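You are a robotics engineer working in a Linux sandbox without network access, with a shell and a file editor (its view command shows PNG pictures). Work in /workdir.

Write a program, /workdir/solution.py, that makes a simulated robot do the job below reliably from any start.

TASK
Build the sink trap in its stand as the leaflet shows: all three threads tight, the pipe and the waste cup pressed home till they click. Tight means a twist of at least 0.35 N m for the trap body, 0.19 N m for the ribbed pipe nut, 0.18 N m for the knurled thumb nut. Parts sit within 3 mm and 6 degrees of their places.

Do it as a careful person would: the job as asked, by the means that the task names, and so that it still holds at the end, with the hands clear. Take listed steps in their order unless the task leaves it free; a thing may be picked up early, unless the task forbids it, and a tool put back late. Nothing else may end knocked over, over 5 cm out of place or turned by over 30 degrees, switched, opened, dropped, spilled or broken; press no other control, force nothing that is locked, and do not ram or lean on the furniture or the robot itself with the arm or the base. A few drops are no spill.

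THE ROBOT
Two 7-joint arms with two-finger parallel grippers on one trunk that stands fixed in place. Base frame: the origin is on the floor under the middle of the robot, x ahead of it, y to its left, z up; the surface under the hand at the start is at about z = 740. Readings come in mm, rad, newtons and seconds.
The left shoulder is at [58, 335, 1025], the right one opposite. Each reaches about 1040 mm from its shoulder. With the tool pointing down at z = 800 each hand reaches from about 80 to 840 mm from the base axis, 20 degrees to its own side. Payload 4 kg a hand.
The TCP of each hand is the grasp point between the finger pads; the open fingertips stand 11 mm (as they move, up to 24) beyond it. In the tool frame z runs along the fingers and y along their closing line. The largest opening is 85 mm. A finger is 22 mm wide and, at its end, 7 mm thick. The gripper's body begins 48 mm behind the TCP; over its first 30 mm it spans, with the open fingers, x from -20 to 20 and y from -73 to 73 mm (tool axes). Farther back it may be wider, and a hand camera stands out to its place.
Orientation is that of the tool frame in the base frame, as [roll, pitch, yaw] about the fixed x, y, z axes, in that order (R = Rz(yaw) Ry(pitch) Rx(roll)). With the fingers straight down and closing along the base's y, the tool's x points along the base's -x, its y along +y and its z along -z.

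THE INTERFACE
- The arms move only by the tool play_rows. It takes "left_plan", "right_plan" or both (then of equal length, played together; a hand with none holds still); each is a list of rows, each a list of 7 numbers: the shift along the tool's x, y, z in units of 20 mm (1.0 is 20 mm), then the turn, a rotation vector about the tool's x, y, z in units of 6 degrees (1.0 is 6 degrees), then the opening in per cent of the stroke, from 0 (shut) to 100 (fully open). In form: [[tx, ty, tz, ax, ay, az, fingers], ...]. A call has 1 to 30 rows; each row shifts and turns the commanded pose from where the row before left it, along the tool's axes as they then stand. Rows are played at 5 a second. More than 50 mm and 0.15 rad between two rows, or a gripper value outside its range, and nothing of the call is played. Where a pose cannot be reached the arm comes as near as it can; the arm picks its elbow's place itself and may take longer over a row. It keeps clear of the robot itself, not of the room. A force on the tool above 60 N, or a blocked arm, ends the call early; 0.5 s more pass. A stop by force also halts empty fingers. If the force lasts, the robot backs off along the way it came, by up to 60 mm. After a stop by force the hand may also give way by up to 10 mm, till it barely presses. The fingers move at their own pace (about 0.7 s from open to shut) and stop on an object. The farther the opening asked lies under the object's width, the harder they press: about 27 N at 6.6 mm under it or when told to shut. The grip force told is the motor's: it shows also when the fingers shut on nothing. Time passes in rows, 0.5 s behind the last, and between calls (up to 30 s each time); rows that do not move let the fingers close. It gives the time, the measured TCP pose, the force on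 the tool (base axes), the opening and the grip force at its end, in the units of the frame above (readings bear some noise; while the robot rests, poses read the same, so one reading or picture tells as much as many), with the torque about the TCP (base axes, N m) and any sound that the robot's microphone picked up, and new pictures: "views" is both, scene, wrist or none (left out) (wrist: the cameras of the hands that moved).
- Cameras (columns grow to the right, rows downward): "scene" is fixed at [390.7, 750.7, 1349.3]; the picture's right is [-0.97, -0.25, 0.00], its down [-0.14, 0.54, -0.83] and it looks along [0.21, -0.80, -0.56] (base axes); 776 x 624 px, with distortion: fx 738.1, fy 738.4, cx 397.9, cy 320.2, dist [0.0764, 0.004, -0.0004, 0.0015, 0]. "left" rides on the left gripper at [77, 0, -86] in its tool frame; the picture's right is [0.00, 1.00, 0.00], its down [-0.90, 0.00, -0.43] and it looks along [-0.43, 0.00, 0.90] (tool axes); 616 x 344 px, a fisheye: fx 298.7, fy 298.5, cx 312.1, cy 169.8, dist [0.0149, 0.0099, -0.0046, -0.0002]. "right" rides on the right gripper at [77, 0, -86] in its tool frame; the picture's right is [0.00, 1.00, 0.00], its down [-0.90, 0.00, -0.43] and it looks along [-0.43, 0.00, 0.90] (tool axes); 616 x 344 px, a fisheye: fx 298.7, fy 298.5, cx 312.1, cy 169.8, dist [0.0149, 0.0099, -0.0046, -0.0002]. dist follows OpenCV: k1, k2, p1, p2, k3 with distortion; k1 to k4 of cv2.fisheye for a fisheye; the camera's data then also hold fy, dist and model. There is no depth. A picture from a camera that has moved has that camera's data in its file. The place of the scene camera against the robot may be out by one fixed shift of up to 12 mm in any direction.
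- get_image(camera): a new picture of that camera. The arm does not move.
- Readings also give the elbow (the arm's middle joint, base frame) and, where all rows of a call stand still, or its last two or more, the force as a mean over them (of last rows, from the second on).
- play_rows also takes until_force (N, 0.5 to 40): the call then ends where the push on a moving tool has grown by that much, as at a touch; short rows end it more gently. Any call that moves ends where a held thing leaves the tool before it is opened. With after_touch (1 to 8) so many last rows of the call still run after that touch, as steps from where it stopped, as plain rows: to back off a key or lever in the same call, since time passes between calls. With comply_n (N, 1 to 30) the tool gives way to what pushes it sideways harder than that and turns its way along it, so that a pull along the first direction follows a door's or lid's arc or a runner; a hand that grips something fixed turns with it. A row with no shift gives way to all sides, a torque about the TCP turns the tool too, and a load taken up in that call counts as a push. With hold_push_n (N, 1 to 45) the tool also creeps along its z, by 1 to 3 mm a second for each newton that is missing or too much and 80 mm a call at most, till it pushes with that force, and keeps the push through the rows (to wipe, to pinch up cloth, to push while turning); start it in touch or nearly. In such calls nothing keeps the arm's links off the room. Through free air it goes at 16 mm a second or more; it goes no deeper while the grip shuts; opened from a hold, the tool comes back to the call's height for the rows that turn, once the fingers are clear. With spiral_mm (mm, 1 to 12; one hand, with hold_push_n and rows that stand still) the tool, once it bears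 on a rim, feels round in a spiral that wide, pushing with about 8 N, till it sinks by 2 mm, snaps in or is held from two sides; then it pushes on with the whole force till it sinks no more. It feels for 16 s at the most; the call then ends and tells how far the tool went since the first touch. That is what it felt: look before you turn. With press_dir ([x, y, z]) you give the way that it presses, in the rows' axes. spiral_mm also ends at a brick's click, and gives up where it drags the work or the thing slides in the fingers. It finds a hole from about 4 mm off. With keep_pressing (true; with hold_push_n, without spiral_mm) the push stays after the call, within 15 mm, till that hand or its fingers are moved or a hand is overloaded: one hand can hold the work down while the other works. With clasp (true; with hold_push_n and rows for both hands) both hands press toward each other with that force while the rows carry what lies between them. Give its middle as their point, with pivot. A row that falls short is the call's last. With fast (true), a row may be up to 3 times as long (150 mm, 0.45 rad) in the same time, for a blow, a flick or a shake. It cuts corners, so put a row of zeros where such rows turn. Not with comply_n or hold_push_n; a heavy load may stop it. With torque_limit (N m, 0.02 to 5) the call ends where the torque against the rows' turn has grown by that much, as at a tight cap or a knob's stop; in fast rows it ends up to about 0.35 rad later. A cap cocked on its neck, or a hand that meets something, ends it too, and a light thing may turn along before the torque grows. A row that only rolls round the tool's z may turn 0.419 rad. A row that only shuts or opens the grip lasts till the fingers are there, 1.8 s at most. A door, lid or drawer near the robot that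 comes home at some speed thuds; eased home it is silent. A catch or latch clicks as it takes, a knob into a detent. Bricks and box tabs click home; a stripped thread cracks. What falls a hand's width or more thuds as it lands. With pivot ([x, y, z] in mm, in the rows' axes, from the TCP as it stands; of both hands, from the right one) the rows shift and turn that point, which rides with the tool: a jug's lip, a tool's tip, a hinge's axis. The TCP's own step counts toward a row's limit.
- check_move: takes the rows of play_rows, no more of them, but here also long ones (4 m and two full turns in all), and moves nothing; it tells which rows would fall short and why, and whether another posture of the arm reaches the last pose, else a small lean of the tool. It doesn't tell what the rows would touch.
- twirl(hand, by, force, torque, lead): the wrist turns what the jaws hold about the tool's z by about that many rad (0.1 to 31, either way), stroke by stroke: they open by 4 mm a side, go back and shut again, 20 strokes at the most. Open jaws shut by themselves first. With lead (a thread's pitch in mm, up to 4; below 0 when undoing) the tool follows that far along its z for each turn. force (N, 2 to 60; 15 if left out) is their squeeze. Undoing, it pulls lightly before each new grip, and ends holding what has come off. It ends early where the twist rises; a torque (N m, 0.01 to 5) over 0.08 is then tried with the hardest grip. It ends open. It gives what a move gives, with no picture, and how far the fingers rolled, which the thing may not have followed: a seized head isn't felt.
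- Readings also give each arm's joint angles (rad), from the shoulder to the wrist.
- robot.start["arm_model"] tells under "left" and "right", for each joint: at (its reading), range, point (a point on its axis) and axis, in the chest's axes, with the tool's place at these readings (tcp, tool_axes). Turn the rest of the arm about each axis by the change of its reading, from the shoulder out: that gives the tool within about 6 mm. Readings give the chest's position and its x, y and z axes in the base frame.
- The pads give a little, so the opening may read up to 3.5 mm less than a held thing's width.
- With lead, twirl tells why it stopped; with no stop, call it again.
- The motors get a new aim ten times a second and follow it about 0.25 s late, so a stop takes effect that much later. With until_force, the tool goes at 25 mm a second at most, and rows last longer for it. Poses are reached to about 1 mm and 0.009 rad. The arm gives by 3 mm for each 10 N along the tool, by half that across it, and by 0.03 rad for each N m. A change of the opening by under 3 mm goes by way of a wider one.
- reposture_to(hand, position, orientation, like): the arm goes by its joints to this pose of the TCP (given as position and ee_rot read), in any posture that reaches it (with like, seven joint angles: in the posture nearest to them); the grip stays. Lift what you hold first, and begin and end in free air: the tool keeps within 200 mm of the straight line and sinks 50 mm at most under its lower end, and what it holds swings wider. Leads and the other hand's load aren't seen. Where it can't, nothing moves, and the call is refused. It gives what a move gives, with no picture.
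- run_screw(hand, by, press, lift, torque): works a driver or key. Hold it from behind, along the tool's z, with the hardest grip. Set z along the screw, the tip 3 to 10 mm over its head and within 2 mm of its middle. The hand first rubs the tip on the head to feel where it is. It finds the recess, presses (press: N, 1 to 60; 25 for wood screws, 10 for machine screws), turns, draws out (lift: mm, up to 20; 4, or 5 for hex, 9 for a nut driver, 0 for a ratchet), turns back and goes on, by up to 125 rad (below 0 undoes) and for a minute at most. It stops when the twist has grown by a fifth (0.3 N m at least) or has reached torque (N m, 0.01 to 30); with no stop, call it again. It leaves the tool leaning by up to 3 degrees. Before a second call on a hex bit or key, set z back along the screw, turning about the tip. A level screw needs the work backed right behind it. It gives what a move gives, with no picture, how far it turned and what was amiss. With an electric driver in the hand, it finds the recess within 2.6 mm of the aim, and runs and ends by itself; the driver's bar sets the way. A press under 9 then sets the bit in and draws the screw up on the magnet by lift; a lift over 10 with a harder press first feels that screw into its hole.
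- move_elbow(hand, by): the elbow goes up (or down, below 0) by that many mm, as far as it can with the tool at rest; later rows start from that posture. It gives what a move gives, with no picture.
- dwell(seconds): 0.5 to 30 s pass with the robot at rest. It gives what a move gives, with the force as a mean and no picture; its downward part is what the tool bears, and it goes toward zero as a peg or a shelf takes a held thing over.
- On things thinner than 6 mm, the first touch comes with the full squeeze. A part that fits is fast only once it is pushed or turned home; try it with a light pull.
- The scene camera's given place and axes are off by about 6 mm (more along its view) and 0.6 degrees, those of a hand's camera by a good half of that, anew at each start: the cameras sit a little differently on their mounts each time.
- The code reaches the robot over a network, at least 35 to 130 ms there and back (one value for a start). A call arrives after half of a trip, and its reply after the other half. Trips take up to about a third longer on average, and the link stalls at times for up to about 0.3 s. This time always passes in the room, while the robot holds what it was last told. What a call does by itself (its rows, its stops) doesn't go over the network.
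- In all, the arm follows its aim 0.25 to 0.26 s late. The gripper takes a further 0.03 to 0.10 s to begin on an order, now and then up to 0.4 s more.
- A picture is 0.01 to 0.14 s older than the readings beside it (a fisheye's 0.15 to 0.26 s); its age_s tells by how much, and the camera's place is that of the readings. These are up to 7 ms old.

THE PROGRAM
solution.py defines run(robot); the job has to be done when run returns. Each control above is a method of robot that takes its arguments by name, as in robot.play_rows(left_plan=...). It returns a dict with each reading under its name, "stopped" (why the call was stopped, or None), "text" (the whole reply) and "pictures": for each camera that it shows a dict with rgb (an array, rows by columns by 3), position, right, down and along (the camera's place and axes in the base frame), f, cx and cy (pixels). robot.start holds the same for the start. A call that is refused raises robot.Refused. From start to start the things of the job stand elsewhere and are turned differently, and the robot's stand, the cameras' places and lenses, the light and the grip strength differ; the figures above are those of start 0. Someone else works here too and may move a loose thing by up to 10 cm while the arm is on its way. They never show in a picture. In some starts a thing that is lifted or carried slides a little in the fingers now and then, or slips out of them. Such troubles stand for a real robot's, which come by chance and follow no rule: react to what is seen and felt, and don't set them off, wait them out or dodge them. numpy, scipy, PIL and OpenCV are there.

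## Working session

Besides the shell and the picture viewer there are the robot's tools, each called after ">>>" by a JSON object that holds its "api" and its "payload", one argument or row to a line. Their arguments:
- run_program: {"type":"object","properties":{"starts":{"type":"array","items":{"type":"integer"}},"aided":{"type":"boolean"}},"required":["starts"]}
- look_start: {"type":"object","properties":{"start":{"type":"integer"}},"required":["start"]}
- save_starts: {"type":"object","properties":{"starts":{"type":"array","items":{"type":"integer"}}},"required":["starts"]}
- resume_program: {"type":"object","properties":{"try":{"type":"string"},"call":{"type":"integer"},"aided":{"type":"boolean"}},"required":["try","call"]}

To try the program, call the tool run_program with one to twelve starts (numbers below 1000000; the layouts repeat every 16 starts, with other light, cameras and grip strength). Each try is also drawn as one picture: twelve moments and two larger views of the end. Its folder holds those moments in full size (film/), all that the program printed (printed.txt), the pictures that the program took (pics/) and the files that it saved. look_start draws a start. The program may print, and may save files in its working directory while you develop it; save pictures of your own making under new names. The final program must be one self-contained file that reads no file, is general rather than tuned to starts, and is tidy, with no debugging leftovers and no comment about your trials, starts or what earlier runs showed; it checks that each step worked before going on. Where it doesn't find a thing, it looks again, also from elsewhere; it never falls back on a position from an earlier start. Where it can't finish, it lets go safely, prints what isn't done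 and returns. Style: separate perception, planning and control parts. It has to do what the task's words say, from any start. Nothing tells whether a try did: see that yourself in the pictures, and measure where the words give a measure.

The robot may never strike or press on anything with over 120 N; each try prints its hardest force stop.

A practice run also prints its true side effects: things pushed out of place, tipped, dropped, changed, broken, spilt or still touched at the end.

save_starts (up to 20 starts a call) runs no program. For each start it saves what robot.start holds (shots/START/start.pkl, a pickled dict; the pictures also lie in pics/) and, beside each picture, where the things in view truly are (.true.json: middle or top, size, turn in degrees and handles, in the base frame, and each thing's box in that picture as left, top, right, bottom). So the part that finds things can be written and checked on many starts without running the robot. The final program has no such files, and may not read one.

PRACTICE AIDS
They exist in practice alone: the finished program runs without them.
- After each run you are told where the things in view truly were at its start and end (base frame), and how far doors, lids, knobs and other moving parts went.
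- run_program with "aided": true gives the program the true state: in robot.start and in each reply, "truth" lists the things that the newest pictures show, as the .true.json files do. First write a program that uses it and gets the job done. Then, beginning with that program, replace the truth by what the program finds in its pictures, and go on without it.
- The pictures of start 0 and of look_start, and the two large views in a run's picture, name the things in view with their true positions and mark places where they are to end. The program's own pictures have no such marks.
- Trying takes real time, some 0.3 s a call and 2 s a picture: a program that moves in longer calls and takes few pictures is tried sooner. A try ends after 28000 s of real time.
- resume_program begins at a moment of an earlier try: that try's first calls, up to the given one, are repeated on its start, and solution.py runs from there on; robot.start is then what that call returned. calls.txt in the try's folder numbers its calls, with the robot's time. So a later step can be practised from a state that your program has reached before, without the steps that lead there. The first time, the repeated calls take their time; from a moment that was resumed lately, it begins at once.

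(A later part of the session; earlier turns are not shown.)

```bash
cd /workdir && cat dev/tr.sh && cat dev/hooks.py && cat dev/rec.py && ls runs/034_start29
```

```text
# tr.sh run from to [pattern]
awk -v a=${2:-0} -v b=${3:-99999} '($1+0>=a && $1+0<=b) || $1 !~ /^[0-9]+$/' /workdir/runs/$1/trace.txt | grep -v "'taken'" | grep -vE "> (put on|lined up|tamped|released) (stand|bowl L|trap body L.*z8[12].-88|inlet pipe L.*z8[56].-9[34]|waste cup L.*z92.-9[67])" | grep -E "${4:-.}" | sed -E 's/([0-9]\.[0-9])[0-9]{3,}/\1/g; s/  +/ /g; s/\[ /[/g; s/ \]/]/g' | cut -c1-${W:-190}


# ======== development hooks
import pickle, os, time, traceback, copyreg
np.set_printoptions(precision=1, suppress=True, linewidth=250)
TRUE_NAMES = {STAND: 'trap stand', BOWL: 'trap bowl', BOWL_SEAL: 'bowl seal', BODY: 'trap body', PIPE: 'inlet pipe', PIPE_SEAL: 'pipe seal',
              PIPE_NUT: 'ribbed pipe nut', CUP: 'waste cup', GASKET: 'sink gasket', FLANGE: 'steel waste flange', THUMB_NUT: 'knurled thumb nut'}
class DEV: rig = None; truth = {}; pics = 0; calls = 0; out = None; n = 0; live = False
Pose.__repr__ = lambda s: 'P(%s y%.0f l%s)' % (s.p, s.yaw, np.array(s.lean).round())
Place.__repr__ = lambda s: 'L(%s t%.1f y%.0f)' % (s.p, s.tilt, s.yaw)
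Sighting.__repr__ = lambda s: '%s a%.0f s%.2f e%.2f' % (s.place, s.area, s.share, s.edges)
def trace(*a):
    if DEV.live: print('%4.0f #%d' % (DEV.rig.reply['time'] if DEV.rig else 0, DEV.calls), *a, file=DEV.out, flush=True)
    elif os.environ.get('TRACE'): print(*a)
def truly(part):
    t = DEV.truth.get(TRUE_NAMES[part])
    return '' if not t else 'T(%.0f %.0f z%.0f-%.0f t%d y%.0f)' % (*true_middle(part)[:2], *t['foot_top_z'], t['tilt'], t['yaw'])
def true_middle(part):
    t = DEV.truth[TRUE_NAMES[part]]; c = np.array(t['centre'], float)
    return c - heading(t['yaw']) * 10.5 if part is BODY else c
def report(tag, *parts):
    w = DEV.rig.world
    for part in parts:
        pl = w.places.get(part) or next((carried_by(a.pose, a.hold) for a in w.arms if a.part is part), None)
        err = part.middle(pl) - true_middle(part) if pl and TRUE_NAMES[part] in DEV.truth else ''
        trace('  >', tag, part.name, pl, 'err', err, truly(part))
def part_named(n): return next(p for p in (*PARTS, DRYING_BOARD) if p.name == n)
def plain(x):
    if isinstance(x, Part): return ('part', x.name)
    if isinstance(x, View): return ('view', x.number, x.mount.error, plain(Place(x.tool.p, x.tool.R)), x.opening, x.camera_name)
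    if isinstance(x, Place): return ('place', x.p, x.R)
    if isinstance(x, Pose): return ('pose', x.p, x.yaw, x.lean)
    if isinstance(x, Room): return ('room', x.middle, plain(x.leaflet))
    if isinstance(x, (list, tuple)): return [plain(y) for y in x]
    if isinstance(x, dict): return [[plain(k), plain(v)] for k, v in x.items()]
    if isinstance(x, Arm): return ('arm', x.name, plain(x.pose), x.opening, x.asked, plain(x.part), plain(x.hold))
    if isinstance(x, World): return ('world', plain(x.arms), plain(x.room), plain(x.places), plain(x.built), plain(x.site))
    if callable(x) or isinstance(x, Grasp): return None
    return x
def record(kind, **k):
    with open('log.pkl', 'ab') as f: pickle.dump(dict(kind=kind, call=DEV.calls, truth=dict(DEV.truth), **k), f)
def logged(name):
    f = globals()[name]
    def g(*a):
        if not DEV.live: return f(*a)
        args = plain(a); out = None
        try: out = f(*a); return out
        finally: record(name, args=args, out=plain(out))
    globals()[name] = g
for name in [n for n in globals() if n.startswith(('find_', 'plan_site', 'plan_direct', 'plan_moving', 'fit_mount')) and n not in ('find_alike', 'find_leaflet', 'find_held_seal')]: logged(name)
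_note, _look, _run = Rig.note, Rig.look, run
def note(s, reply):
    DEV.rig = s
    for t in reply.get('truth') or []: DEV.truth[t['name']] = t
    ex = [l[:200] for l in reply['text'].split('\n') if not l.startswith(('left_', 'right_', 'chest', 'time')) and 'joints allow' not in l and 'was asked' not in l and 'amount asked' not in l and l != 'taken']
    r = _note(s, reply)
    if ex and DEV.calls: trace('  !', ex)
    return r
def look(s, arm):
    v = _look(s, arm); v.number = DEV.pics; v.camera_name = arm.name; DEV.pics += 1
    record('picture', number=v.number, png=cv2.imencode('.png', v.rgb)[1], data=dict(position=v.given.p, right=v.given.R[:, 0], down=v.given.R[:, 1], along=v.given.R[:, 2], f=v.focal[0], fy=v.focal[1], cx=v.centre[0], cy=v.centre[1], dist=v.dist))
    return v
class Counting:
    def __init__(s, r): s.r = r
    def __getattr__(s, n):
        a = getattr(s.r, n)
        if n in ('start', 'Refused'): return a
        def g(**k):
            DEV.calls += 1
            return a(**k)
        return g
def run(robot):
    DEV.live = True; DEV.out = open('trace.txt', 'w')
    import builtins; say = builtins.print
    globals()['print'] = lambda *a, **k: (say(*a, **k), None if 'file' in k else trace('PRINT', *a))
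    try: _run(Counting(robot))
    except Exception:
        trace(traceback.format_exc()); say(traceback.format_exc()[-600:]); record('crash', args=plain([DEV.rig.world]))
    import resource; say('time', DEV.rig.reply['time'], 'cpu', round(time.process_time()), 'calls', DEV.calls, 'pics', DEV.pics, 'MB', resource.getrusage(0).ru_maxrss // 1000)
Rig.note, Rig.look = note, look
import sys,pickle; sys.path[:0]=['/workdir','/workdir/dev']
import lib; from lib import *
from data import overlay,mont
np.set_printoptions(precision=1,suppress=True,linewidth=220)
class Log:
    def __init__(s,run):
        s.run=run; s.items=[]; s.pics={}
        with open(f'/workdir/runs/{run}/log.pkl','rb') as f:
            while True:
                try: e=pickle.load(f)
                except EOFError: break
                if e['kind']=='picture': s.pics[e['number']]=e
                else: s.items.append(e)
    def of(s,*kinds): return [e for e in s.items if e['kind'] in kinds]
    def args(s,e): s.mounts={}; return s.full(e['args'])
    def out(s,e): return s.full(e['out'])
    def full(s,x):
        if isinstance(x,tuple):
            k=x[0]
            if k=='part': return part_named(x[1])
            if k=='place': return Place(x[1],x[2])
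            if k=='pose': return Pose(*x[1:])
            if k=='room': return Room(x[1],s.full(x[2]))
            if k=='view':
                p=s.pics[x[1]]; m=s.mounts.setdefault(x[5],Mount()); m.set(x[2]); v=View(dict(p['data'],rgb=cv2.imdecode(p['png'],1)),m,s.full(x[3]),x[4]); v.number=x[1]; v.camera_name=x[5]; return v
            if k=='world':
                w=World(); w.room=s.full(x[2]); w.places=dict(map(tuple,s.full(x[3]))); w.built=s.full(x[4]); w.site=s.full(x[5])
                for a,d in zip(w.arms,x[1]): a.pose,a.opening,a.asked,a.part,a.hold=s.full(d[2]),d[3],d[4],s.full(d[5]),s.full(d[6])
                return w
        if isinstance(x,list): return [s.full(y) for y in x]
        return x
def label(im,t):
    im=np.ascontiguousarray(im); cv2.putText(im,t,(3,14),0,.45,(0,0,0),3); cv2.putText(im,t,(3,14),0,.45,(255,255,0),1); return im
def tru(e,part): DEV.truth=e['truth']; return truly(part)
def terr(e,part,place): DEV.truth=e['truth']; return part.middle(place)-true_middle(part)
def crop(v,pt,half=80,zoom=2.4):
    o=np.rint(v.project(pt)).astype(int)-half
    return cv2.warpAffine(v.rgb,np.array([[zoom,0,-o[0]*zoom],[0,zoom,-o[1]*zoom]],float),(int(2*half*zoom),)*2,flags=cv2.INTER_CUBIC)
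calls.txt
film
film.png
log.pkl
pics
printed.txt
solution.py
trace.txt
```

```bash
cd /workdir && cat src/g_plan.py
```

```text
# ---------------------------------------------------------------- planning: what is known

@dataclass(frozen=True)
class Grip:
    """Where a part is gripped: how high over its foot, how far behind the fingertips, how wide and off its axis."""
    height: float
    depth: float
    width: float
    aside: float = 0.0


@dataclass(frozen=True)
class Thread:
    """Turns from first touch to the end, the last degrees over which it stiffens, and twists: asked and aimed at."""
    turns: float
    pitch: float
    ramp: float
    tight: float
    limit: float

    @property
    def travel(self):
        return self.turns * self.pitch


@dataclass(frozen=True)
class Seal:
    """How far a seal drops past the rim, how far under that the fingertips centre it, and their opening on it."""
    drop: float
    centred_at: float
    tamping: float


GRIPS = {STAND: Grip(36, 10, 15.5, 34), BOWL: Grip(48, 10, 58), BOWL_SEAL: Grip(2, 4, 26), BODY: Grip(63, 5, 38),
         PIPE: Grip(60, 12, 30), PIPE_SEAL: Grip(3, 4, 18), PIPE_NUT: Grip(10, 6, 48), CUP: Grip(34.5, 7.5, 56),
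         GASKET: Grip(2, 4, 26), FLANGE: Grip(13, 4, 58), THUMB_NUT: Grip(24.5, 7.5, 27.5)}
BARREL = Grip(42, 8, 56)
THREADS = {BODY: Thread(3, 2.0, 16, 0.35, 0.6), PIPE_NUT: Thread(3, 2.4, 33, 0.19, 0.42),
           THUMB_NUT: Thread(6, 1.0, 39, 0.18, 0.28)}
SEALS = {BOWL_SEAL: Seal(12, 12, 50), PIPE_SEAL: Seal(54.5, 14, 33), GASKET: Seal(3, 5, 47)}
FIRST_TWIST, LAST_TWIST = 45, 320
SEATED_WITHIN = {BOWL: 6, BODY: 2.2, PIPE_NUT: 9, FLANGE: 2.5, THUMB_NUT: 5}
SNAPS = (PIPE, CUP)
SEATS = {STAND: 0, BOWL: 20, BOWL_SEAL: 70, BODY: 74, PIPE: 118.5, PIPE_SEAL: 142, PIPE_NUT: 133, CUP: 180,
         GASKET: 220, FLANGE: 213, THUMB_NUT: 216}
GOES_ON = {BOWL: STAND, BOWL_SEAL: BOWL, BODY: BOWL, PIPE: BODY, PIPE_SEAL: PIPE, PIPE_NUT: PIPE, CUP: PIPE,
           GASKET: CUP, FLANGE: CUP, THUMB_NUT: FLANGE}


class Arm:
    """One arm: where its hand is, how far it is open and what it carries.

    At `home` the fingers point down; at `level` they point ahead, with the wrist bent up.
    """

    def __init__(self, name, side):
        self.name, self.side, self.mount = name, side, Mount()
        self.shoulder = np.array([58.0, 335.0 * side, 1025.0])
        self.home = Pose(np.array([390.0, 385.0 * side, 1020.0]), 175.0 * side)
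        self.level = Pose(np.array([660.0, 350.0 * side, 1100.0]), 170.0 * side, (81.0, -14.0 * side))
        self.pose, self.opening, self.asked = self.home, 85.0, 85.0
        self.part = self.hold = None

    def outward(self, point):
        return heading(bearing(point - self.shoulder))

    def twist(self, pose):
        """How far the wrist is wound; 180 is the middle of its range."""
        return self.side * (pose.yaw - bearing(pose.p - self.shoulder))

    def stretch(self, pose):
        return np.linalg.norm(pose.backed(309.5).p - self.shoulder)

    def reaches(self, pose, spare=0):
        return 262 + spare <= self.stretch(pose) <= 724 - spare and 30 <= self.twist(pose) <= 325

    def pose_at(self, point, R):
        return Pose.of(point, R, bearing(point - self.shoulder) + 180 * self.side)

    def above(self, point, twist=180):
        return Pose(np.array(point, float), bearing(point - self.shoulder) + twist * self.side)

    def drawn_in(self, pose):
        """The pose, brought towards the shoulder till it is in reach."""
        while self.stretch(pose) > 722 and np.linalg.norm((pose.p - self.shoulder)[:2]) > 300:
            pose = pose.moved(-3 * self.outward(pose.p))
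        return pose


@cache
def hand_points(opening):
    wrist = [heading(np.arange(0, 360, 30)) * 48 - UP * z for z in range(170, 370, 30)]
    return np.vstack([*(block.skin(8) for block in finger_blocks(opening)[::4]),
                      *(block.skin(18) for block in finger_blocks(opening) + HAND_BLOCKS), *wrist])


class World:
    """The room, the parts as last seen, those already built up, and the arms."""

    def __init__(self):
        self.left, self.right = self.arms = Arm("left", 1), Arm("right", -1)
        self.room, self.places, self.built = None, {}, []
        self.site = None

    def others(self, *parts):
        return [(part, place) for part, place in self.places.items() if part not in parts]

    def other(self, arm):
        return self.left if arm is self.right else self.right

    def shift_tower(self, part, place):
        """Takes in a new sighting of a built part: all that is built goes with it."""
        shift = (place.p - self.places[part].p) * (1, 1, 0)
        self.places.update({other: self.places[other].moved(shift) for other in self.built})
        self.places[part] = replace(self.places[part], R=turn(UP * place.yaw))

    def add(self, part, place):
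        self.places[part] = place
        self.built.append(part)

    def seat(self, part):
        """Where the part belongs, over the one that it goes on."""
        below = self.places[GOES_ON[part]]
        return Place(np.array([*below.at(GOES_ON[part].height)[:2], self.places[STAND].p[2] + SEATS[part]]))

    def turning_left(self, part):
        """How far a threaded part should still turn, by its height over its seat."""
        return (self.places[part].p[2] - self.seat(part).p[2]) / THREADS[part].pitch * 360

    def rim(self, seal):
        """The height of the rim that a seal has to pass."""
        return self.seat(seal).p[2] + SEALS[seal].drop

    def top(self):
        return max(part.highest(self.places[part]) for part in self.built)

    def clearance(self, arm, pose, opening, ignore=(), now=False, ground=True):
        """The least distance from the hand in that pose to the room and the parts.

        With `now`, what it carries and the other hand count too.
        """
        if self.room is None:
            return 100.0
        points = hand_points(round(opening))
        if now and arm.part:
            points = np.vstack([points, from_frame(arm.hold, arm.part.skin)])
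        points = from_frame(pose, points)
        gaps = [self.room.distance(points).min(), self.headroom(points) if ground else 100]
        low, high = points.min(0), points.max(0)
        for part, place in self.others(*ignore):
            middle, reach = part.middle(place), part.span + 40
            if (middle > low - reach).all() and (middle < high + reach).all():
                gaps.append(part.distance(place, points[((points - middle) ** 2).sum(1) < reach ** 2]).min(initial=40))
        if now:
            other = self.other(arm)
            local = into_frame(other.pose, points)
            close = local[(np.abs(local - (0, 0, -170)) < (140, 140, 240)).all(1)]
            gaps += [block.distance(close).min(initial=40) for block in finger_blocks(other.opening) + HAND_BLOCKS]
        return min(gaps)

    def headroom(self, points):
        return (points[:, 2] - self.room.ground(points)).min()


def cheapest(options, penalty, accept=None):
    """The best of (cost, option) pairs. The dearer penalty is only worked out as needed; None rules one out."""
    queue = [(cost, k, False, option) for k, (cost, option) in enumerate(options)]
    heapq.heapify(queue)
    while queue:
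        cost, k, priced, option = heapq.heappop(queue)
        if priced and (accept is None or accept(option)):
            return option
        extra = None if priced else penalty(option)
        if extra is not None:
            heapq.heappush(queue, (cost + extra, k, True, option))
    return None


def crowding(gap, least=2.0):
    """The penalty for passing this close to something."""
    return None if gap < least else 3 * max(0.0, 14 - gap)


def awkwardness(arm, pose):
    lean = np.array([*pose.lean, 0])
    in_line = abs(lean @ arm.outward(pose.p)) if np.linalg.norm(lean) > 32 else 0
    return (0.3 * np.linalg.norm(lean) + 0.3 * in_line + abs(arm.twist(pose) - 180) / 25
            + max(0, arm.stretch(pose) - 640) / 12)


def detour(arm, pose):
    """The cost of getting there from where the hand is; the first part of the way counts most."""
    return np.sqrt(effort(arm.pose, pose.at_height(arm.pose.p[2]))) / 3


# ---------------------------------------------------------------- planning: paths

def route(world, arm, goal):
    """Poses that lead to the goal clear of everything: straight if possible, else up, over or round."""
    start, opening = arm.pose, max(arm.opening, arm.asked)

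    def gap(pose):
        return world.clearance(arm, pose, opening, now=True)

    def lifted(pose, z):
        return arm.drawn_in(pose.at_height(max(z, pose.p[2])))

    ends = [(start.p, gap(start)), (goal.p, gap(goal))]

    def shortfall(stops):
        worst = 0.0
        for a, b in zip([start, *stops], stops):
            for share in np.linspace(0, 1, int(effort(a, b) / 22) + 2)[1:]:
                pose = a.towards(b, share)
                wanted = min(22, *(own - 2 + 0.2 * np.linalg.norm(pose.p - end) for end, own in ends))
                worst = max(worst, wanted - gap(pose), arm.stretch(pose) - 730, 255 - arm.stretch(pose))
                if worst > 15:
                    return None
        return 60 * worst

    ways = [[goal]]
    for z in (860, 900, 950, 1000, 1050, 1100):
        up, over = lifted(start, z), lifted(goal, z)
        ways += [[up, goal], [over, goal], [up, over, goal]]
        for x, y in ((340, 150), (430, 250), (560, 280), (680, 150)):
            aside = lifted(replace(start.towards(goal, 0.5), p=np.array([x, y * arm.side, z], float)), z)
            ways += [[aside, goal], [up, aside, over, goal]]
    ways = [[b for a, b in zip([start, *way], way) if effort(a, b) > 1 or b is goal] for way in ways]
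    way = cheapest([(sum(effort(a, b) + 40 for a, b in zip([start, *way], way)), way) for way in ways], shortfall)
    if way is None:
        raise Trouble(f"no clear path for the {arm.name} hand")
    return way


def effort(a, b):
    """The length of a move, a degree counting as much as six millimetres."""
    return max(np.linalg.norm(b.p - a.p), 6 * (abs(b.yaw - a.yaw) + np.linalg.norm(np.subtract(b.lean, a.lean))))


# ---------------------------------------------------------------- planning: grasps and places to set down

@dataclass(frozen=True)
class Grasp:
    """`slant` is the angle between the fingers and the part's axis; `opening` is that before the grip."""
    arm: Arm
    part: Part
    pose: Pose
    hold: Place
    slant: float
    opening: float
    width: float


def closing_lines(place):
    if 50 < place.tilt < 130:
        level = unit(np.cross(place.axis, UP))
        return [side * turn(place.axis * roll) @ level for side in (1, -1) for roll in signed(0, 10, 20)]
    lines = heading(np.arange(0, 360, 15))
    return unit(lines - np.outer(lines @ place.axis, place.axis))


@cache
def gripped_band(part, grip):
    """The points of a part's axis, near the grip, at which it is as wide as the grip."""
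    axis = UP * (grip.height + np.arange(-12, 12.1, 0.5))[:, None]
    return axis[np.abs(part.distance(Place(UP * 0), axis + (0, grip.aside + grip.width / 2, 0))) < 1.6]


def pad_cover(part, grip, hold):
    """What share of the gripped band lies on the pads."""
    across, _, along = from_frame(hold, gripped_band(part, grip)).T
    return 1.0 if part.is_seal else np.mean((np.abs(across) < 9.5) & (along < finger_reach(grip.width) - 1))


def grasps(arm, part, place, slants):
    """All grasps of the part that the arm reaches, each with a first cost."""
    grip = BARREL if part is BODY and place.tilt > 50 else GRIPS[part]
    full, floor = 2 * part.radius if part.is_seal else grip.width + 1, part.lowest(place)
    openings = (42,) if part is STAND else (min(85, full + 16), full + 8)
    shorts = (0, 1.2, 2.4) if part.is_seal else (0, 2.5) if place.tilt < 50 else (0, 2.5, 5)
    for line, slant in itertools.product(closing_lines(place), slants):
        along = turn(line * slant) @ -place.axis
        across = np.cross(line, along)
        tips = place.at(grip.height) + line * grip.aside + along * grip.depth
        plain = arm.pose_at(tips - along * finger_reach(grip.width), np.array([across, line, along]).T)
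        if angle_between(along, -UP) > 56 or not (arm.reaches(plain) and arm.reaches(plain.backed(50))):
            continue
        low = abs(across[2]) > 0.25 and tips[2] - 11 * abs(across[2]) < floor + 2
        for short, shift in itertools.product(shorts, (0, 3, 6, 9) if low else (0,)):
            pose = plain.backed(short).moved(across * np.sign(across[2]) * shift)
            hold = relative_to(pose, place)
            cover = pad_cover(part, grip, hold)
            cost = awkwardness(arm, plain) + detour(arm, plain) + 3 * short + shift + 30 * (1 - cover)
            for opening in openings if cover > 0.45 else ():
                yield cost + (6 if opening < openings[0] else 0), Grasp(arm, part, pose, hold, abs(slant), opening, grip.width)


def grasp_penalty(world, grasp):
    arm, part, pose = grasp.arm, grasp.part, grasp.pose
    tips = min(world.headroom(from_frame(pose, hand_points(round(w)))) for w in (grasp.width, grasp.opening))
    if tips < (0.3 if part.is_seal else 1.2):
        return None
    own = part.distance(world.places[part], from_frame(pose, hand_points(round(grasp.opening)))).min()
    gap = min(world.clearance(arm, pose.backed(back), grasp.opening, [part], ground=False) for back in (0, 25, 55))
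    return None if own < 1.5 else crowding(gap)


def signed(*angles):
    return sorted({sign * angle for angle in angles for sign in (1, -1)})


def placing_turns(hold, tilt, yaws):
    """Orientations of the hand in which the held part stands at that tilt."""
    now = FINGERS_DOWN @ hold.axis
    wanted = min((turn([0, sign * tilt, 0]) @ UP for sign in (1, -1)), key=lambda axis: -axis @ now)
    return [turn(UP * yaw) @ swing(now, wanted) @ FINGERS_DOWN for yaw in yaws]


def pose_for(arm, hold, R, foot):
    return arm.pose_at(foot - R @ hold.p, R)


def plan_building(world, arm, part, hold):
    """The pose in which the arm holds the part on its seat."""
    def penalty(pose):
        rise = world.top() + 30 - world.seat(part).p[2]
        if not (arm.reaches(pose) and arm.reaches(pose.moved(UP * rise))):
            return None
        return crowding(min(world.clearance(arm, pose.moved(UP * up), 75, world.built) for up in (8, rise)))

    poses = [pose_for(arm, hold, R, world.seat(part).p) for R in placing_turns(hold, 0, range(0, 360, 15))]
    return cheapest([(abs(arm.twist(pose) - 180) / 10 + detour(arm, pose), pose) for pose in poses], penalty)


def plan_direct_grasp(world, part, accept):
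    """A grasp with which the part can go straight onto the trap."""
    place = world.places[part]
    if place.tilt > 50:
        return None
    options = [(cost + 2 * grasp.slant, grasp)
               for arm in world.arms for cost, grasp in grasps(arm, part, place, signed(0, 3, 6, 9, 13, 18))]
    return cheapest(options, lambda grasp: grasp_penalty(world, grasp),
                    lambda grasp: plan_building(world, grasp.arm, part, grasp.hold) and accept(grasp.arm, grasp.pose))


def plan_moving_grasp(world, part, accept):
    """A grasp with which the part can be set down better: upright, or from upside down at least lying."""
    place = world.places[part]
    slants = signed(0, 3, 6, 10, 15, 20, 26, 32, 38, 45, 52, 70, 80, 90, 100, 110, 128, 135, 142)
    options = []
    for arm in world.arms:
        for cost, grasp in grasps(arm, part, place, slants):
            if grasp.slant < 55:
                options.append((cost + 0.7 * grasp.slant, grasp))
            elif place.tilt > 50:
                options.append((cost + 200, grasp))

    def can_set_down(grasp):
        return accept(grasp.arm, grasp.pose) and plan_setting_down(world, grasp.arm, part, grasp.hold, accept)

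    return cheapest(options, lambda grasp: grasp_penalty(world, grasp), can_set_down)


def free_spots(world, arm, part):
    """Flat spots with room around them, within easy reach and out of the way of the building."""
    room, spots = world.room, table_grid((310, -380), (680, 400), 20.0, 800).reshape(-1, 3)
    around = room.ground(spots[:, None] + heading(np.arange(0, 360, 20)) * (part.span + 8))
    good = (np.ptp(around, axis=1) == 0) & (around[:, 0] == room.ground(spots)) & room.on_table(spots, 80)
    good &= ~in_the_way(world.site, spots, part.span + 25)
    good &= np.abs(np.linalg.norm((spots - arm.shoulder)[:, :2], axis=1) - 500) < 170
    gaps = np.min([np.linalg.norm((spots - other.middle(place))[:, :2], axis=1) - other.span
                   for other, place in world.others(part)], 0) - part.span
    now = arm.pose.p if arm.part else world.places[part].p
    costs = np.linalg.norm((spots - now)[:, :2], axis=1) / 40 + np.maximum(70 - gaps, 0) / 2
    return sorted(zip(costs[good & (gaps > 20)], spots[good & (gaps > 20)]), key=lambda pair: pair[0])[:12]


def landing_tilt(part, hold):
    """The tilt at which a held part can touch down before the fingers do: upright, lying or about to fall flat."""
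    lying = LYING.get(part, 90)
    for tilt in (0,) if angle_between(hold.axis, -UP) < 62 else (lying, lying + 12, lying + 24):
        R, = placing_turns(hold, tilt, [0])
        if (hand_points(round(GRIPS[part].width)) @ R[2]).min() > (from_frame(hold, part.skin) @ R[2]).min() + 1:
            return tilt
    return None


def plan_setting_down(world, arm, part, hold, accept):
    """The pose in which the held part touches down on a free spot; the stand goes to the site."""
    tilt = landing_tilt(part, hold)
    if tilt is None:
        return None
    if part is STAND:
        now = bearing(placing_turns(hold, 0, [0])[0] @ hold.R[:, 0])
        spots, yaws = [(0, world.site.p)], (90 - now, 270 - now)
    else:
        spots, yaws = free_spots(world, arm, part), range(0, 360, 30)
    options = []
    for (cost, spot), R in itertools.product(spots, placing_turns(hold, tilt, yaws)):
        place = world.room.rest(part, R @ hold.R, spot)
        pose = pose_for(arm, hold, R, place.p)
        if arm.reaches(pose) and arm.reaches(pose.moved(UP * 50)):
            in_line = abs(place.axis @ arm.outward(spot))
            options.append((cost + awkwardness(arm, pose) + detour(arm, pose) + 15 * in_line, pose))

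    def penalty(pose):
        if world.headroom(from_frame(pose, hand_points(round(GRIPS[part].width)))) < 0.5:
            return None
        opening = 42 if part is STAND else min(85, 2 * part.radius + 14)
        return crowding(min(world.clearance(arm, pose.backed(back), opening, [part], ground=False) for back in (0, 50)))

    return cheapest(options, penalty, lambda pose: accept(arm, pose))


def centred(hold, planned, part):
    """A part's place in the hand once the fingers have pushed it to their middle."""
    height = GRIPS[part].height
    return Place(hold.p + (0, (planned.at(height) - hold.at(height))[1], 0), planned.R)


# ---------------------------------------------------------------- planning: where to look from

def viewing_pose(world, arm, target, twist, height, ahead=0, aside=0):
    """A free pose over the target, which then lies so far towards the camera and to its side."""
    pose = arm.above(target + UP * height, twist)
    pose = arm.drawn_in(pose.moved(-pose.R @ [ahead, aside, 0]))
    while world.clearance(arm, pose, 85, now=True) < 14 and pose.p[2] < 1090:
        pose = arm.drawn_in(pose.moved(UP * 15))
    return pose


def calibration_poses(world, arm, target):
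    return [viewing_pose(world, arm, target, *spec) for spec in
            [(290, 110, 0, 30), (235, 60, 50, -30), (180, 30), (180, 55, 55), (125, 110, -10, -30), (70, 45)]]


def searching_poses(world, arm, target):
    twist = np.clip(arm.twist(arm.pose), 90, 270)
    return [viewing_pose(world, arm, target, twist + more, 150, -25) for more in (-45, 45)]


def inspecting_pose(world, arm):
    top = np.array([*world.places[world.built[-1]].p[:2], world.top()])
    return viewing_pose(world, arm, top, np.clip(arm.twist(arm.pose), 110, 250), 48, 35)


def closing_along(arm, point, line):
    """The hand upright at the point, turned no more than it takes to close along that bearing."""
    poses = [Pose(np.array(point, float), line + 90 + 180 * k) for k in range(-4, 4)]
    return min((pose for pose in poses if 45 <= arm.twist(pose) <= 310), key=lambda pose: abs(pose.yaw - arm.pose.yaw))


def outlet_pose(world, arm):
    """Over the trap, with the camera on the outlet's side as far as the wrist allows."""
    body = world.places[BODY]
    twist = np.clip(arm.twist(arm.pose_at(body.p, turn(UP * (body.yaw + 180)) @ FINGERS_DOWN)), 50, 310)
    return viewing_pose(world, arm, np.array([*body.p[:2], world.top()]), twist, 48, 10)


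# ---------------------------------------------------------------- planning: the site

def in_the_way(site, points, radius):
    """Whether things there would hinder the work at the site or the hand that holds it from the side."""
    back, aside, _ = np.moveaxis(into_frame(site, points), -1, 0)
    return (np.hypot(back, aside) < 100 + radius) | (np.hypot(back - np.clip(back, 0, 330), aside) < 68 + radius)


def plan_site(world):
    """Where to build: level, in reach of both hands and with few parts to clear away.

    The site's x axis points to the side from which the left hand holds the trap. Returns it and those parts.
    """
    room, stand, options = world.room, world.places[STAND], []
    tried = [room.rest(STAND, turn(UP * 90), spot) for spot in table_grid((380, -120), (610, 121), 15.0, 0).reshape(-1, 3)]
    for place in tried + ([stand] if stand.tilt < 1 else []):
        under = room.ground(from_frame(place, table_grid((-80, -70), (81, 71), 5.0, 0)))
        if under.max() > place.p[2] + 1 or under[7:-7, 5:-5].min() < place.p[2] - 1 or under.max() == room.RIB_Z:
            continue
        if not all(arm.reaches(arm.above(place.at(320))) for arm in world.arms):
            continue
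        gaps = {part: STAND.distance(place, from_frame(where, part.skin)).min() for part, where in world.others(STAND)}
        if any(gaps[part] < 25 for part in gaps if part.is_seal):
            continue
        for side in (95, 105, 115, 125):
            site = Place(place.p, turn(UP * side))
            if all(world.left.reaches(holding_pose(site, part).backed(back), 10)
                   for part in (BOWL, CUP) for back in (0, 80)):
                blocking = [part for part, where in world.others(STAND) if not part.is_seal and (
                    gaps[part] < 18 or part not in (BOWL, BODY) and in_the_way(site, part.middle(where), part.span))]
                cost = 100 * len(blocking) + np.hypot(place.p[0] - 530, place.p[1]) / 2 + abs(side - 110) / 2
                options.append((cost + (0 if place is stand else 70), site, blocking))
    if not options:
        raise Trouble("there is no room to build")
    return min(options, key=lambda option: option[0])[1:]


def holding_pose(site, part):
    """The left hand lying on its side, camera on top, round the bowl's collar or the cup's."""
    pitch, height, short = (82, 62, 6) if part is BOWL else (88, 206, 8)
    return Pose(site.at(height), site.yaw, tuple(-site.R[:2, 0] * pitch)).backed(short)
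```

```bash
cd /workdir && cat src/h_control.py src/d_parts.py
```

```text
# ---------------------------------------------------------------- control

def row_between(a, b, opening):
    spin = Rotation.from_matrix(a.R.T @ b.R).as_rotvec(degrees=True)
    return [float(value) for value in (*into_frame(a, b.p) / 20, *spin / 6, min(opening / 0.85, 100))]


def rows_through(poses, opening):
    return [row_between(a, b, opening) for a, b in zip(poses, poses[1:])]


def evenly(a, b, count):
    return [a.towards(b, share) for share in np.linspace(0, 1, max(int(np.ceil(count)), 1) + 1)]


def eased(start, stops):
    """Poses a row apart through the stops, slower near each."""
    poses = [start]
    for a, b in zip([start, *stops], stops):
        t = np.linspace(0, 1, int(effort(a, b) / 38) + 2)[1:]
        poses += [a.towards(b, share) for share in (t + 3 * t ** 2 - 2 * t ** 3) / 2]
    return poses


class Rig:
    """Drives the arms, and keeps what the world knows of them up to date."""
    WRIST_DOWN, WRIST_UP = [0, 0.1, 0, 1.9, 0, 1.1, 0], [0, 0.5, 0, 2.3, 0, -1.0, 0]

    def __init__(self, robot, world):
        self.robot, self.world, self.reply, self.sounds = robot, world, robot.start, []
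        for arm in world.arms:
            arm.pose = arm.above(self.read(arm, "position"), 180 - self.wrist_angle(arm))
        self.note(robot.start)

    def read(self, arm, name):
        return np.array(self.reply[f"{arm.name}_{name}"], float)

    def wrist_angle(self, arm):
        return np.degrees(self.read(arm, "joint angles")[6])

    def note(self, reply):
        before = [self.wrist_angle(arm) for arm in self.world.arms]
        self.reply = {**self.reply, **reply, "pictures": None}
        self.sounds += [line for line in reply["text"].splitlines() if line.startswith("heard")]
        for arm, angle in zip(self.world.arms, before):
            R = Rotation.from_euler("xyz", self.read(arm, "ee_rot")).as_matrix()
            rolled = arm.side * (angle - self.wrist_angle(arm))
            arm.pose = Pose.of(self.read(arm, "position"), R, arm.pose.yaw + rolled)
            arm.opening = float(self.read(arm, "opening"))
        return reply

    def heard(self, sound):
        """Whether that sound has come since this was last asked."""
        count = len(self.sounds)
        self.sounds = [line for line in self.sounds if sound not in line]
        return len(self.sounds) < count

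    def play(self, plans, **options):
        """Plays each arm's rows. Returns whether one of the options' limits stopped them."""
        count = max(len(rows) for rows in plans.values())
        plans = {f"{arm.name}_plan": rows + [[0.0] * 6 + rows[-1][6:]] * (count - len(rows))
                 for arm, rows in plans.items()}
        for first in range(0, count, 30):
            stopped = self.note(self.robot.play_rows(
                **{name: rows[first:first + 30] for name, rows in plans.items()}, **options))["stopped"] or ""
            for arm in self.world.arms:
                if arm.part and ("left the tool" in stopped or arm.opening < GRIPS[arm.part].width / 3):
                    name, arm.part = arm.part.name, None
                    raise Trouble(f"the {name} left the fingers")
            if stopped and "asked" not in stopped:
                raise Trouble(f"a move was stopped: {stopped}")
            if stopped:
                return True
        return False

    def follow(self, ways, still=0):
        """Moves arms through their lists of poses, and rests for so many rows."""
        paths = {arm: eased(arm.pose, way) for arm, way in ways.items()}
        self.play({arm: rows_through(path + path[-1:] * still, arm.asked) for arm, path in paths.items()})

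    def move(self, arm, *way, still=0):
        self.follow({arm: way}, still)

    def travel(self, goals, still=0):
        """Takes arms to their goals by clear paths."""
        for _ in range(3):
            self.follow({arm: route(self.world, arm, goal) for arm, goal in goals.items()}, still)
            for arm in goals:
                self.raise_elbow(arm)
            goals = {arm: goal for arm, goal in goals.items() if effort(arm.pose, goal) > 12}
            if not goals:
                return
            trace("  travel fell short", [(arm.name, arm.pose, goal) for arm, goal in goals.items()])  #dev
        raise Trouble("a hand did not get to its goal")

    def raise_elbow(self, arm):
        """Keeps the elbow from swinging out to the wall or down to the table."""
        line = unit(arm.pose.backed(309.5).p - arm.shoulder)
        elbow = self.read(arm, "elbow") - arm.shoulder
        elbow, up = elbow - line * (elbow @ line), unit(UP - line * line[2])
        top = up * np.linalg.norm(elbow)
        if np.linalg.norm(top - elbow) > 170:
            trace("  elbow", arm.name, self.read(arm, "elbow"), top - elbow)  #dev
            self.note(self.robot.move_elbow(hand=arm.name, by=float(min(top[2] - elbow[2], 300))))

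    def reposture(self, arm, pose):
        """Takes the arm to its home or level pose, with the elbow up and the wrist unwound."""
        like = self.WRIST_UP if pose is arm.level else self.WRIST_DOWN
        orientation = Rotation.from_matrix(pose.R).as_euler("xyz").tolist()
        try:
            self.note(self.robot.reposture_to(
                hand=arm.name, position=pose.p.tolist(), orientation=orientation, like=like))
            arm.pose = arm.pose_at(arm.pose.p, arm.pose.R)
        except self.robot.Refused:
            trace("  refused", traceback.format_exc()[-200:])  #dev
            self.travel({arm: pose})

    def can_reach(self, arm, pose):
        if np.linalg.norm(pose.lean) < 25:
            return True
        over = arm.drawn_in(pose.backed(45).at_height(max(pose.p[2], 900)))
        rows = rows_through(evenly(arm.pose, over, 10) + evenly(over, pose, 3)[1:], arm.asked)
        return "fall short" not in self.robot.check_move(**{f"{arm.name}_plan": rows})["text"]

    def align(self, arm, goal, within=0.45):
        """Brings the hand to a pose close by, to a fraction of a millimetre."""
        for gain in (1.0, 0.8, 0.7, 0.6):
            if np.linalg.norm((goal.p - arm.pose.p) * (1, 1, 0.6)) > within or effort(arm.pose, goal) > 4:
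                self.move(arm, arm.pose.towards(goal, gain), still=1)

    def feel(self, arm, goal, force, step):
        """Moves in steps of so many mm till it meets that force. Returns whether it did."""
        path = evenly(arm.pose, goal, effort(arm.pose, goal) / step)
        return self.play({arm: rows_through(path, arm.asked)}, until_force=force)

    def fingers(self, arm, opening):
        arm.asked = opening
        self.play({arm: [row_between(arm.pose, arm.pose, opening)]})

    def close_in_stages(self, arm, widths, rise=0.0):
        """Closes through these openings, drawing back so that the fingertips stay level or rise by so much."""
        poses = [arm.pose.backed(finger_reach(width) - finger_reach(widths[0]) + up)
                 for width, up in zip(widths, np.linspace(0, rise, len(widths)))]
        arm.asked = widths[-1]
        self.play({arm: [row_between(a, b, width) for a, b, width in zip(poses[:1] + poses, poses, widths)]})

    def turning_room(self, arm):
        """How far the hand can still turn clockwise."""
        return min(LAST_TWIST - arm.twist(arm.pose), self.wrist_angle(arm) + 160)

    def roll(self, arm, angle, pace, **options):
        """Turns the hand clockwise by `pace` degrees a row. Returns how far it turned, and whether it met a limit."""
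        start = arm.pose
        path = evenly(start, replace(start, yaw=start.yaw - angle), abs(angle) / pace)
        stopped = self.play({arm: rows_through(path, arm.asked)}, **options)
        return start.yaw - arm.pose.yaw, stopped

    def wait(self, seconds):
        self.note(self.robot.dwell(seconds=seconds))

    def look(self, arm):
        picture = self.note(self.robot.get_image(camera=arm.name))["pictures"][arm.name]
        return View(picture, arm.mount, arm.pose, arm.opening)

    def look_from(self, goals):
        self.travel(goals, still=2)
        return [self.look(arm) for arm in goals]


# ---------------------------------------------------------------- the parts and the hand

@dataclass(frozen=True, eq=False)
class Part:
    name: str
    colour: str
    pieces: tuple

    @cached_property
    def height(self):
        return self.skin[:, 2].max()

    @cached_property
    def radius(self):
        return self.pieces[0].profile[:, 0].max()

    def distance(self, place, points):
        local = into_frame(place, points)
        return np.min([piece.distance(local) for piece in self.pieces], 0)

    @property
    def round(self):
        return self not in (STAND, BODY)

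    @property
    def is_seal(self):
        return self.height < 8

    @cached_property
    def skin(self):
        return np.unique(np.vstack([hull for piece in self.pieces for hull in piece.hulls]).round(3), axis=0)

    @cached_property
    def span(self):
        """How far it reaches from its middle."""
        return np.linalg.norm(self.skin - UP * self.height / 2, axis=1).max()

    def middle(self, place):
        return place.at(self.height / 2)

    def flipped(self, place):
        return place.turned(turn(place.R[:, 1] * 180), self.middle(place))

    def lowest(self, place):
        return from_frame(place, self.skin)[:, 2].min()

    def highest(self, place):
        return from_frame(place, self.skin)[:, 2].max()


OUTLET = Place(np.array([0.0, 0.0, 31.0]), turn([0, 90, 0]))
STAND = Part("stand", "brown", (
    Lathe([(41, 20), (41, 42.5), (39.5, 44), (28.5, 44), (27.5, 20)]), Block((-75, -65, 0), (75, 65, 20))))
BOWL = Part("bowl", "white", (
    Lathe([(0, 0), (24, 0), (27, 3), (27, 41), (29.7, 44.7), (29.7, 50), (24, 50), (24, 60.5), (22.5, 62),
           (20.4, 62), (20.4, 5), (0, 5)]),))
BOWL_SEAL = Part("bowl seal", "black", (
    Lathe([(27, 0), (28.5, 0.5), (28.9, 2), (28.5, 3.5), (26.8, 4), (25.1, 3.5), (24.5, 2), (24.9, 0.6)]),))
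BODY = Part("trap body", "white", (
    Lathe([(28.7, 0), (28.7, 49.7), (24, 55.3), (19, 55.3), (19, 68), (16.8, 68), (16.8, 42.3), (25, 42.3), (25, 0)]),
    Lathe([(16, 22), (16, 49.5), (13.5, 49.5), (13.5, 22)], OUTLET)))
PIPE = Part("inlet pipe", "white", (
    Lathe([(15.5, 0), (15.5, 78), (13.8, 78), (13.8, 0)], band=[(15.8, 68), (15.8, 71.2)]),))
PIPE_SEAL = Part("pipe seal", "red", (Lathe([(19.4, 0), (19.4, 5.5), (18.6, 6), (16.7, 6), (17, 0)]),))
PIPE_NUT = Part("pipe nut", "white", (
    Lathe([(24.5, 0), (24.5, 17.8), (23.2, 19.3), (16.3, 19.3), (16.3, 17.5), (20.8, 17.5), (20.8, 0)]),))
CUP = Part("waste cup", "grey", (
    Lathe([(19.4, 0), (19.4, 21.5), (28.6, 28.4), (28.6, 40.3), (21.8, 40.3), (21.8, 43), (19.9, 43), (19.9, 28),
           (15.7, 20), (15.7, 0)]),
    Lathe([(0, 25), (3, 25), (3, 47), (1.5, 48.5), (0, 48.5)])))
GASKET = Part("sink gasket", "blue", (
    Lathe([(28.7, 0), (28.7, 4), (28.2, 4.5), (23.6, 4.5), (23.2, 4), (23.2, 0)]),))
FLANGE = Part("waste flange", "grey", (
    Lathe([(0, 0), (17, 0), (19.3, 12), (29.6, 12), (29.6, 13.6), (27.7, 15), (18.5, 15), (16.8, 12.5), (16, 1.8),
           (0, 1.8)]),))
THUMB_NUT = Part("thumb nut", "grey", (
    Lathe([(0, 0), (9.6, 0), (9.6, 3.5), (6.2, 7), (6.2, 14), (14.2, 19.3), (14.2, 28.7), (12.6, 31), (0, 31)]),))
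DRYING_BOARD = Part("drying board", "green", (Block((-155, -410, 0), (155, 410, 7)),))
PARTS = (STAND, BOWL, BOWL_SEAL, BODY, PIPE, PIPE_SEAL, PIPE_NUT, CUP, GASKET, FLANGE, THUMB_NUT)
SQUASHED = 0.45  # the share of its width that a seal keeps in shut fingers
LYING = {CUP: 72, FLANGE: 45, THUMB_NUT: 78}


def finger_blocks(opening):
    """The moving parts of a hand, in the tool frame."""
    tip, inner = finger_reach(opening), opening / 2
    return [Block((-half, side * near, tip - back), (half, side * far, tip - front))
            for side in (-1, 1)
            for half, near, far, front, back in [(11, inner, inner + 8, 0, 18), (11, inner, inner + 14, 18, 40),
                                                 (14, inner - 1, inner + 26, 40, 56),
                                                 (20, inner / 2 + 2, inner / 2 + 50, 56, 85)]]


HAND_BLOCKS = [Block((-38, -38, -230), (38, 38, -75)), Block((-52, -15, -118), (-33, 15, -75)),
               Block((38, -17, -135), (99, 17, -76)), Block((35, -48, -160), (77, 48, -135)),
               Block((-20, -62, -95), (20, 62, -60))]


@dataclass(frozen=True)
class Room:
    """The table with its drying board and the walls, placed by the board's middle, and the leaflet."""
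    middle: np.ndarray
    leaflet: Place

    TABLE_Z, BOARD_Z, RIB_Z = 740.0, 747.0, 754.0
    BOARD = np.array([155.0, 410.0])
    TABLE = np.array([[-415.0, -595.0], [385.0, 595.0]])
    RIBS = {BOWL_SEAL: (50, 160), PIPE_SEAL: (90, -150), GASKET: (-5, -270)}
    LEAFLET = Block((0, -212, -200), (305, 212, 0))

    def ground(self, points):
        """The height of what things stand on."""
        flat = points[..., :2] - self.middle
        height = np.where((np.abs(flat) < self.BOARD).all(-1), self.BOARD_Z, self.TABLE_Z)
        for seal, rib in self.RIBS.items():
            height = np.where((np.abs(flat - rib) < (seal.radius + 5, 6)).all(-1), self.RIB_Z, height)
        return height

    def on_table(self, points, border=0):
        flat = points[..., :2] - self.middle
        return ((flat > self.TABLE[0] + border) & (flat < self.TABLE[1] - border)).all(-1)

    def rest(self, part, R, middle):
        """The part, turned by R, lowered to the ground with its middle over a point."""
        place = Place(np.array([*middle[:2], 0.0]) - R[:, 2] * part.height / 2, R)
        skin = from_frame(place, part.skin)
        return place.moved(UP * (self.ground(skin) - skin[:, 2]).max())

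    def settled(self, part, place):
        """Where a part comes to rest that is let go in this place."""
        tilt = 0 if place.tilt < 45 else LYING.get(part, 90)
        axis = turn(heading(bearing(place.axis) + 90) * tilt) @ UP
        return self.rest(part, swing(place.axis, axis) @ place.R, part.middle(place))

    def distance(self, points):
        """How far points are from the leaflet and the walls."""
        flat = points[..., :2] - self.middle
        walls = np.minimum(flat[..., 1] - self.TABLE[0, 1], self.TABLE[1, 0] - flat[..., 0])
        return np.minimum(walls, self.LEAFLET.distance(into_frame(self.leaflet, points)))
```

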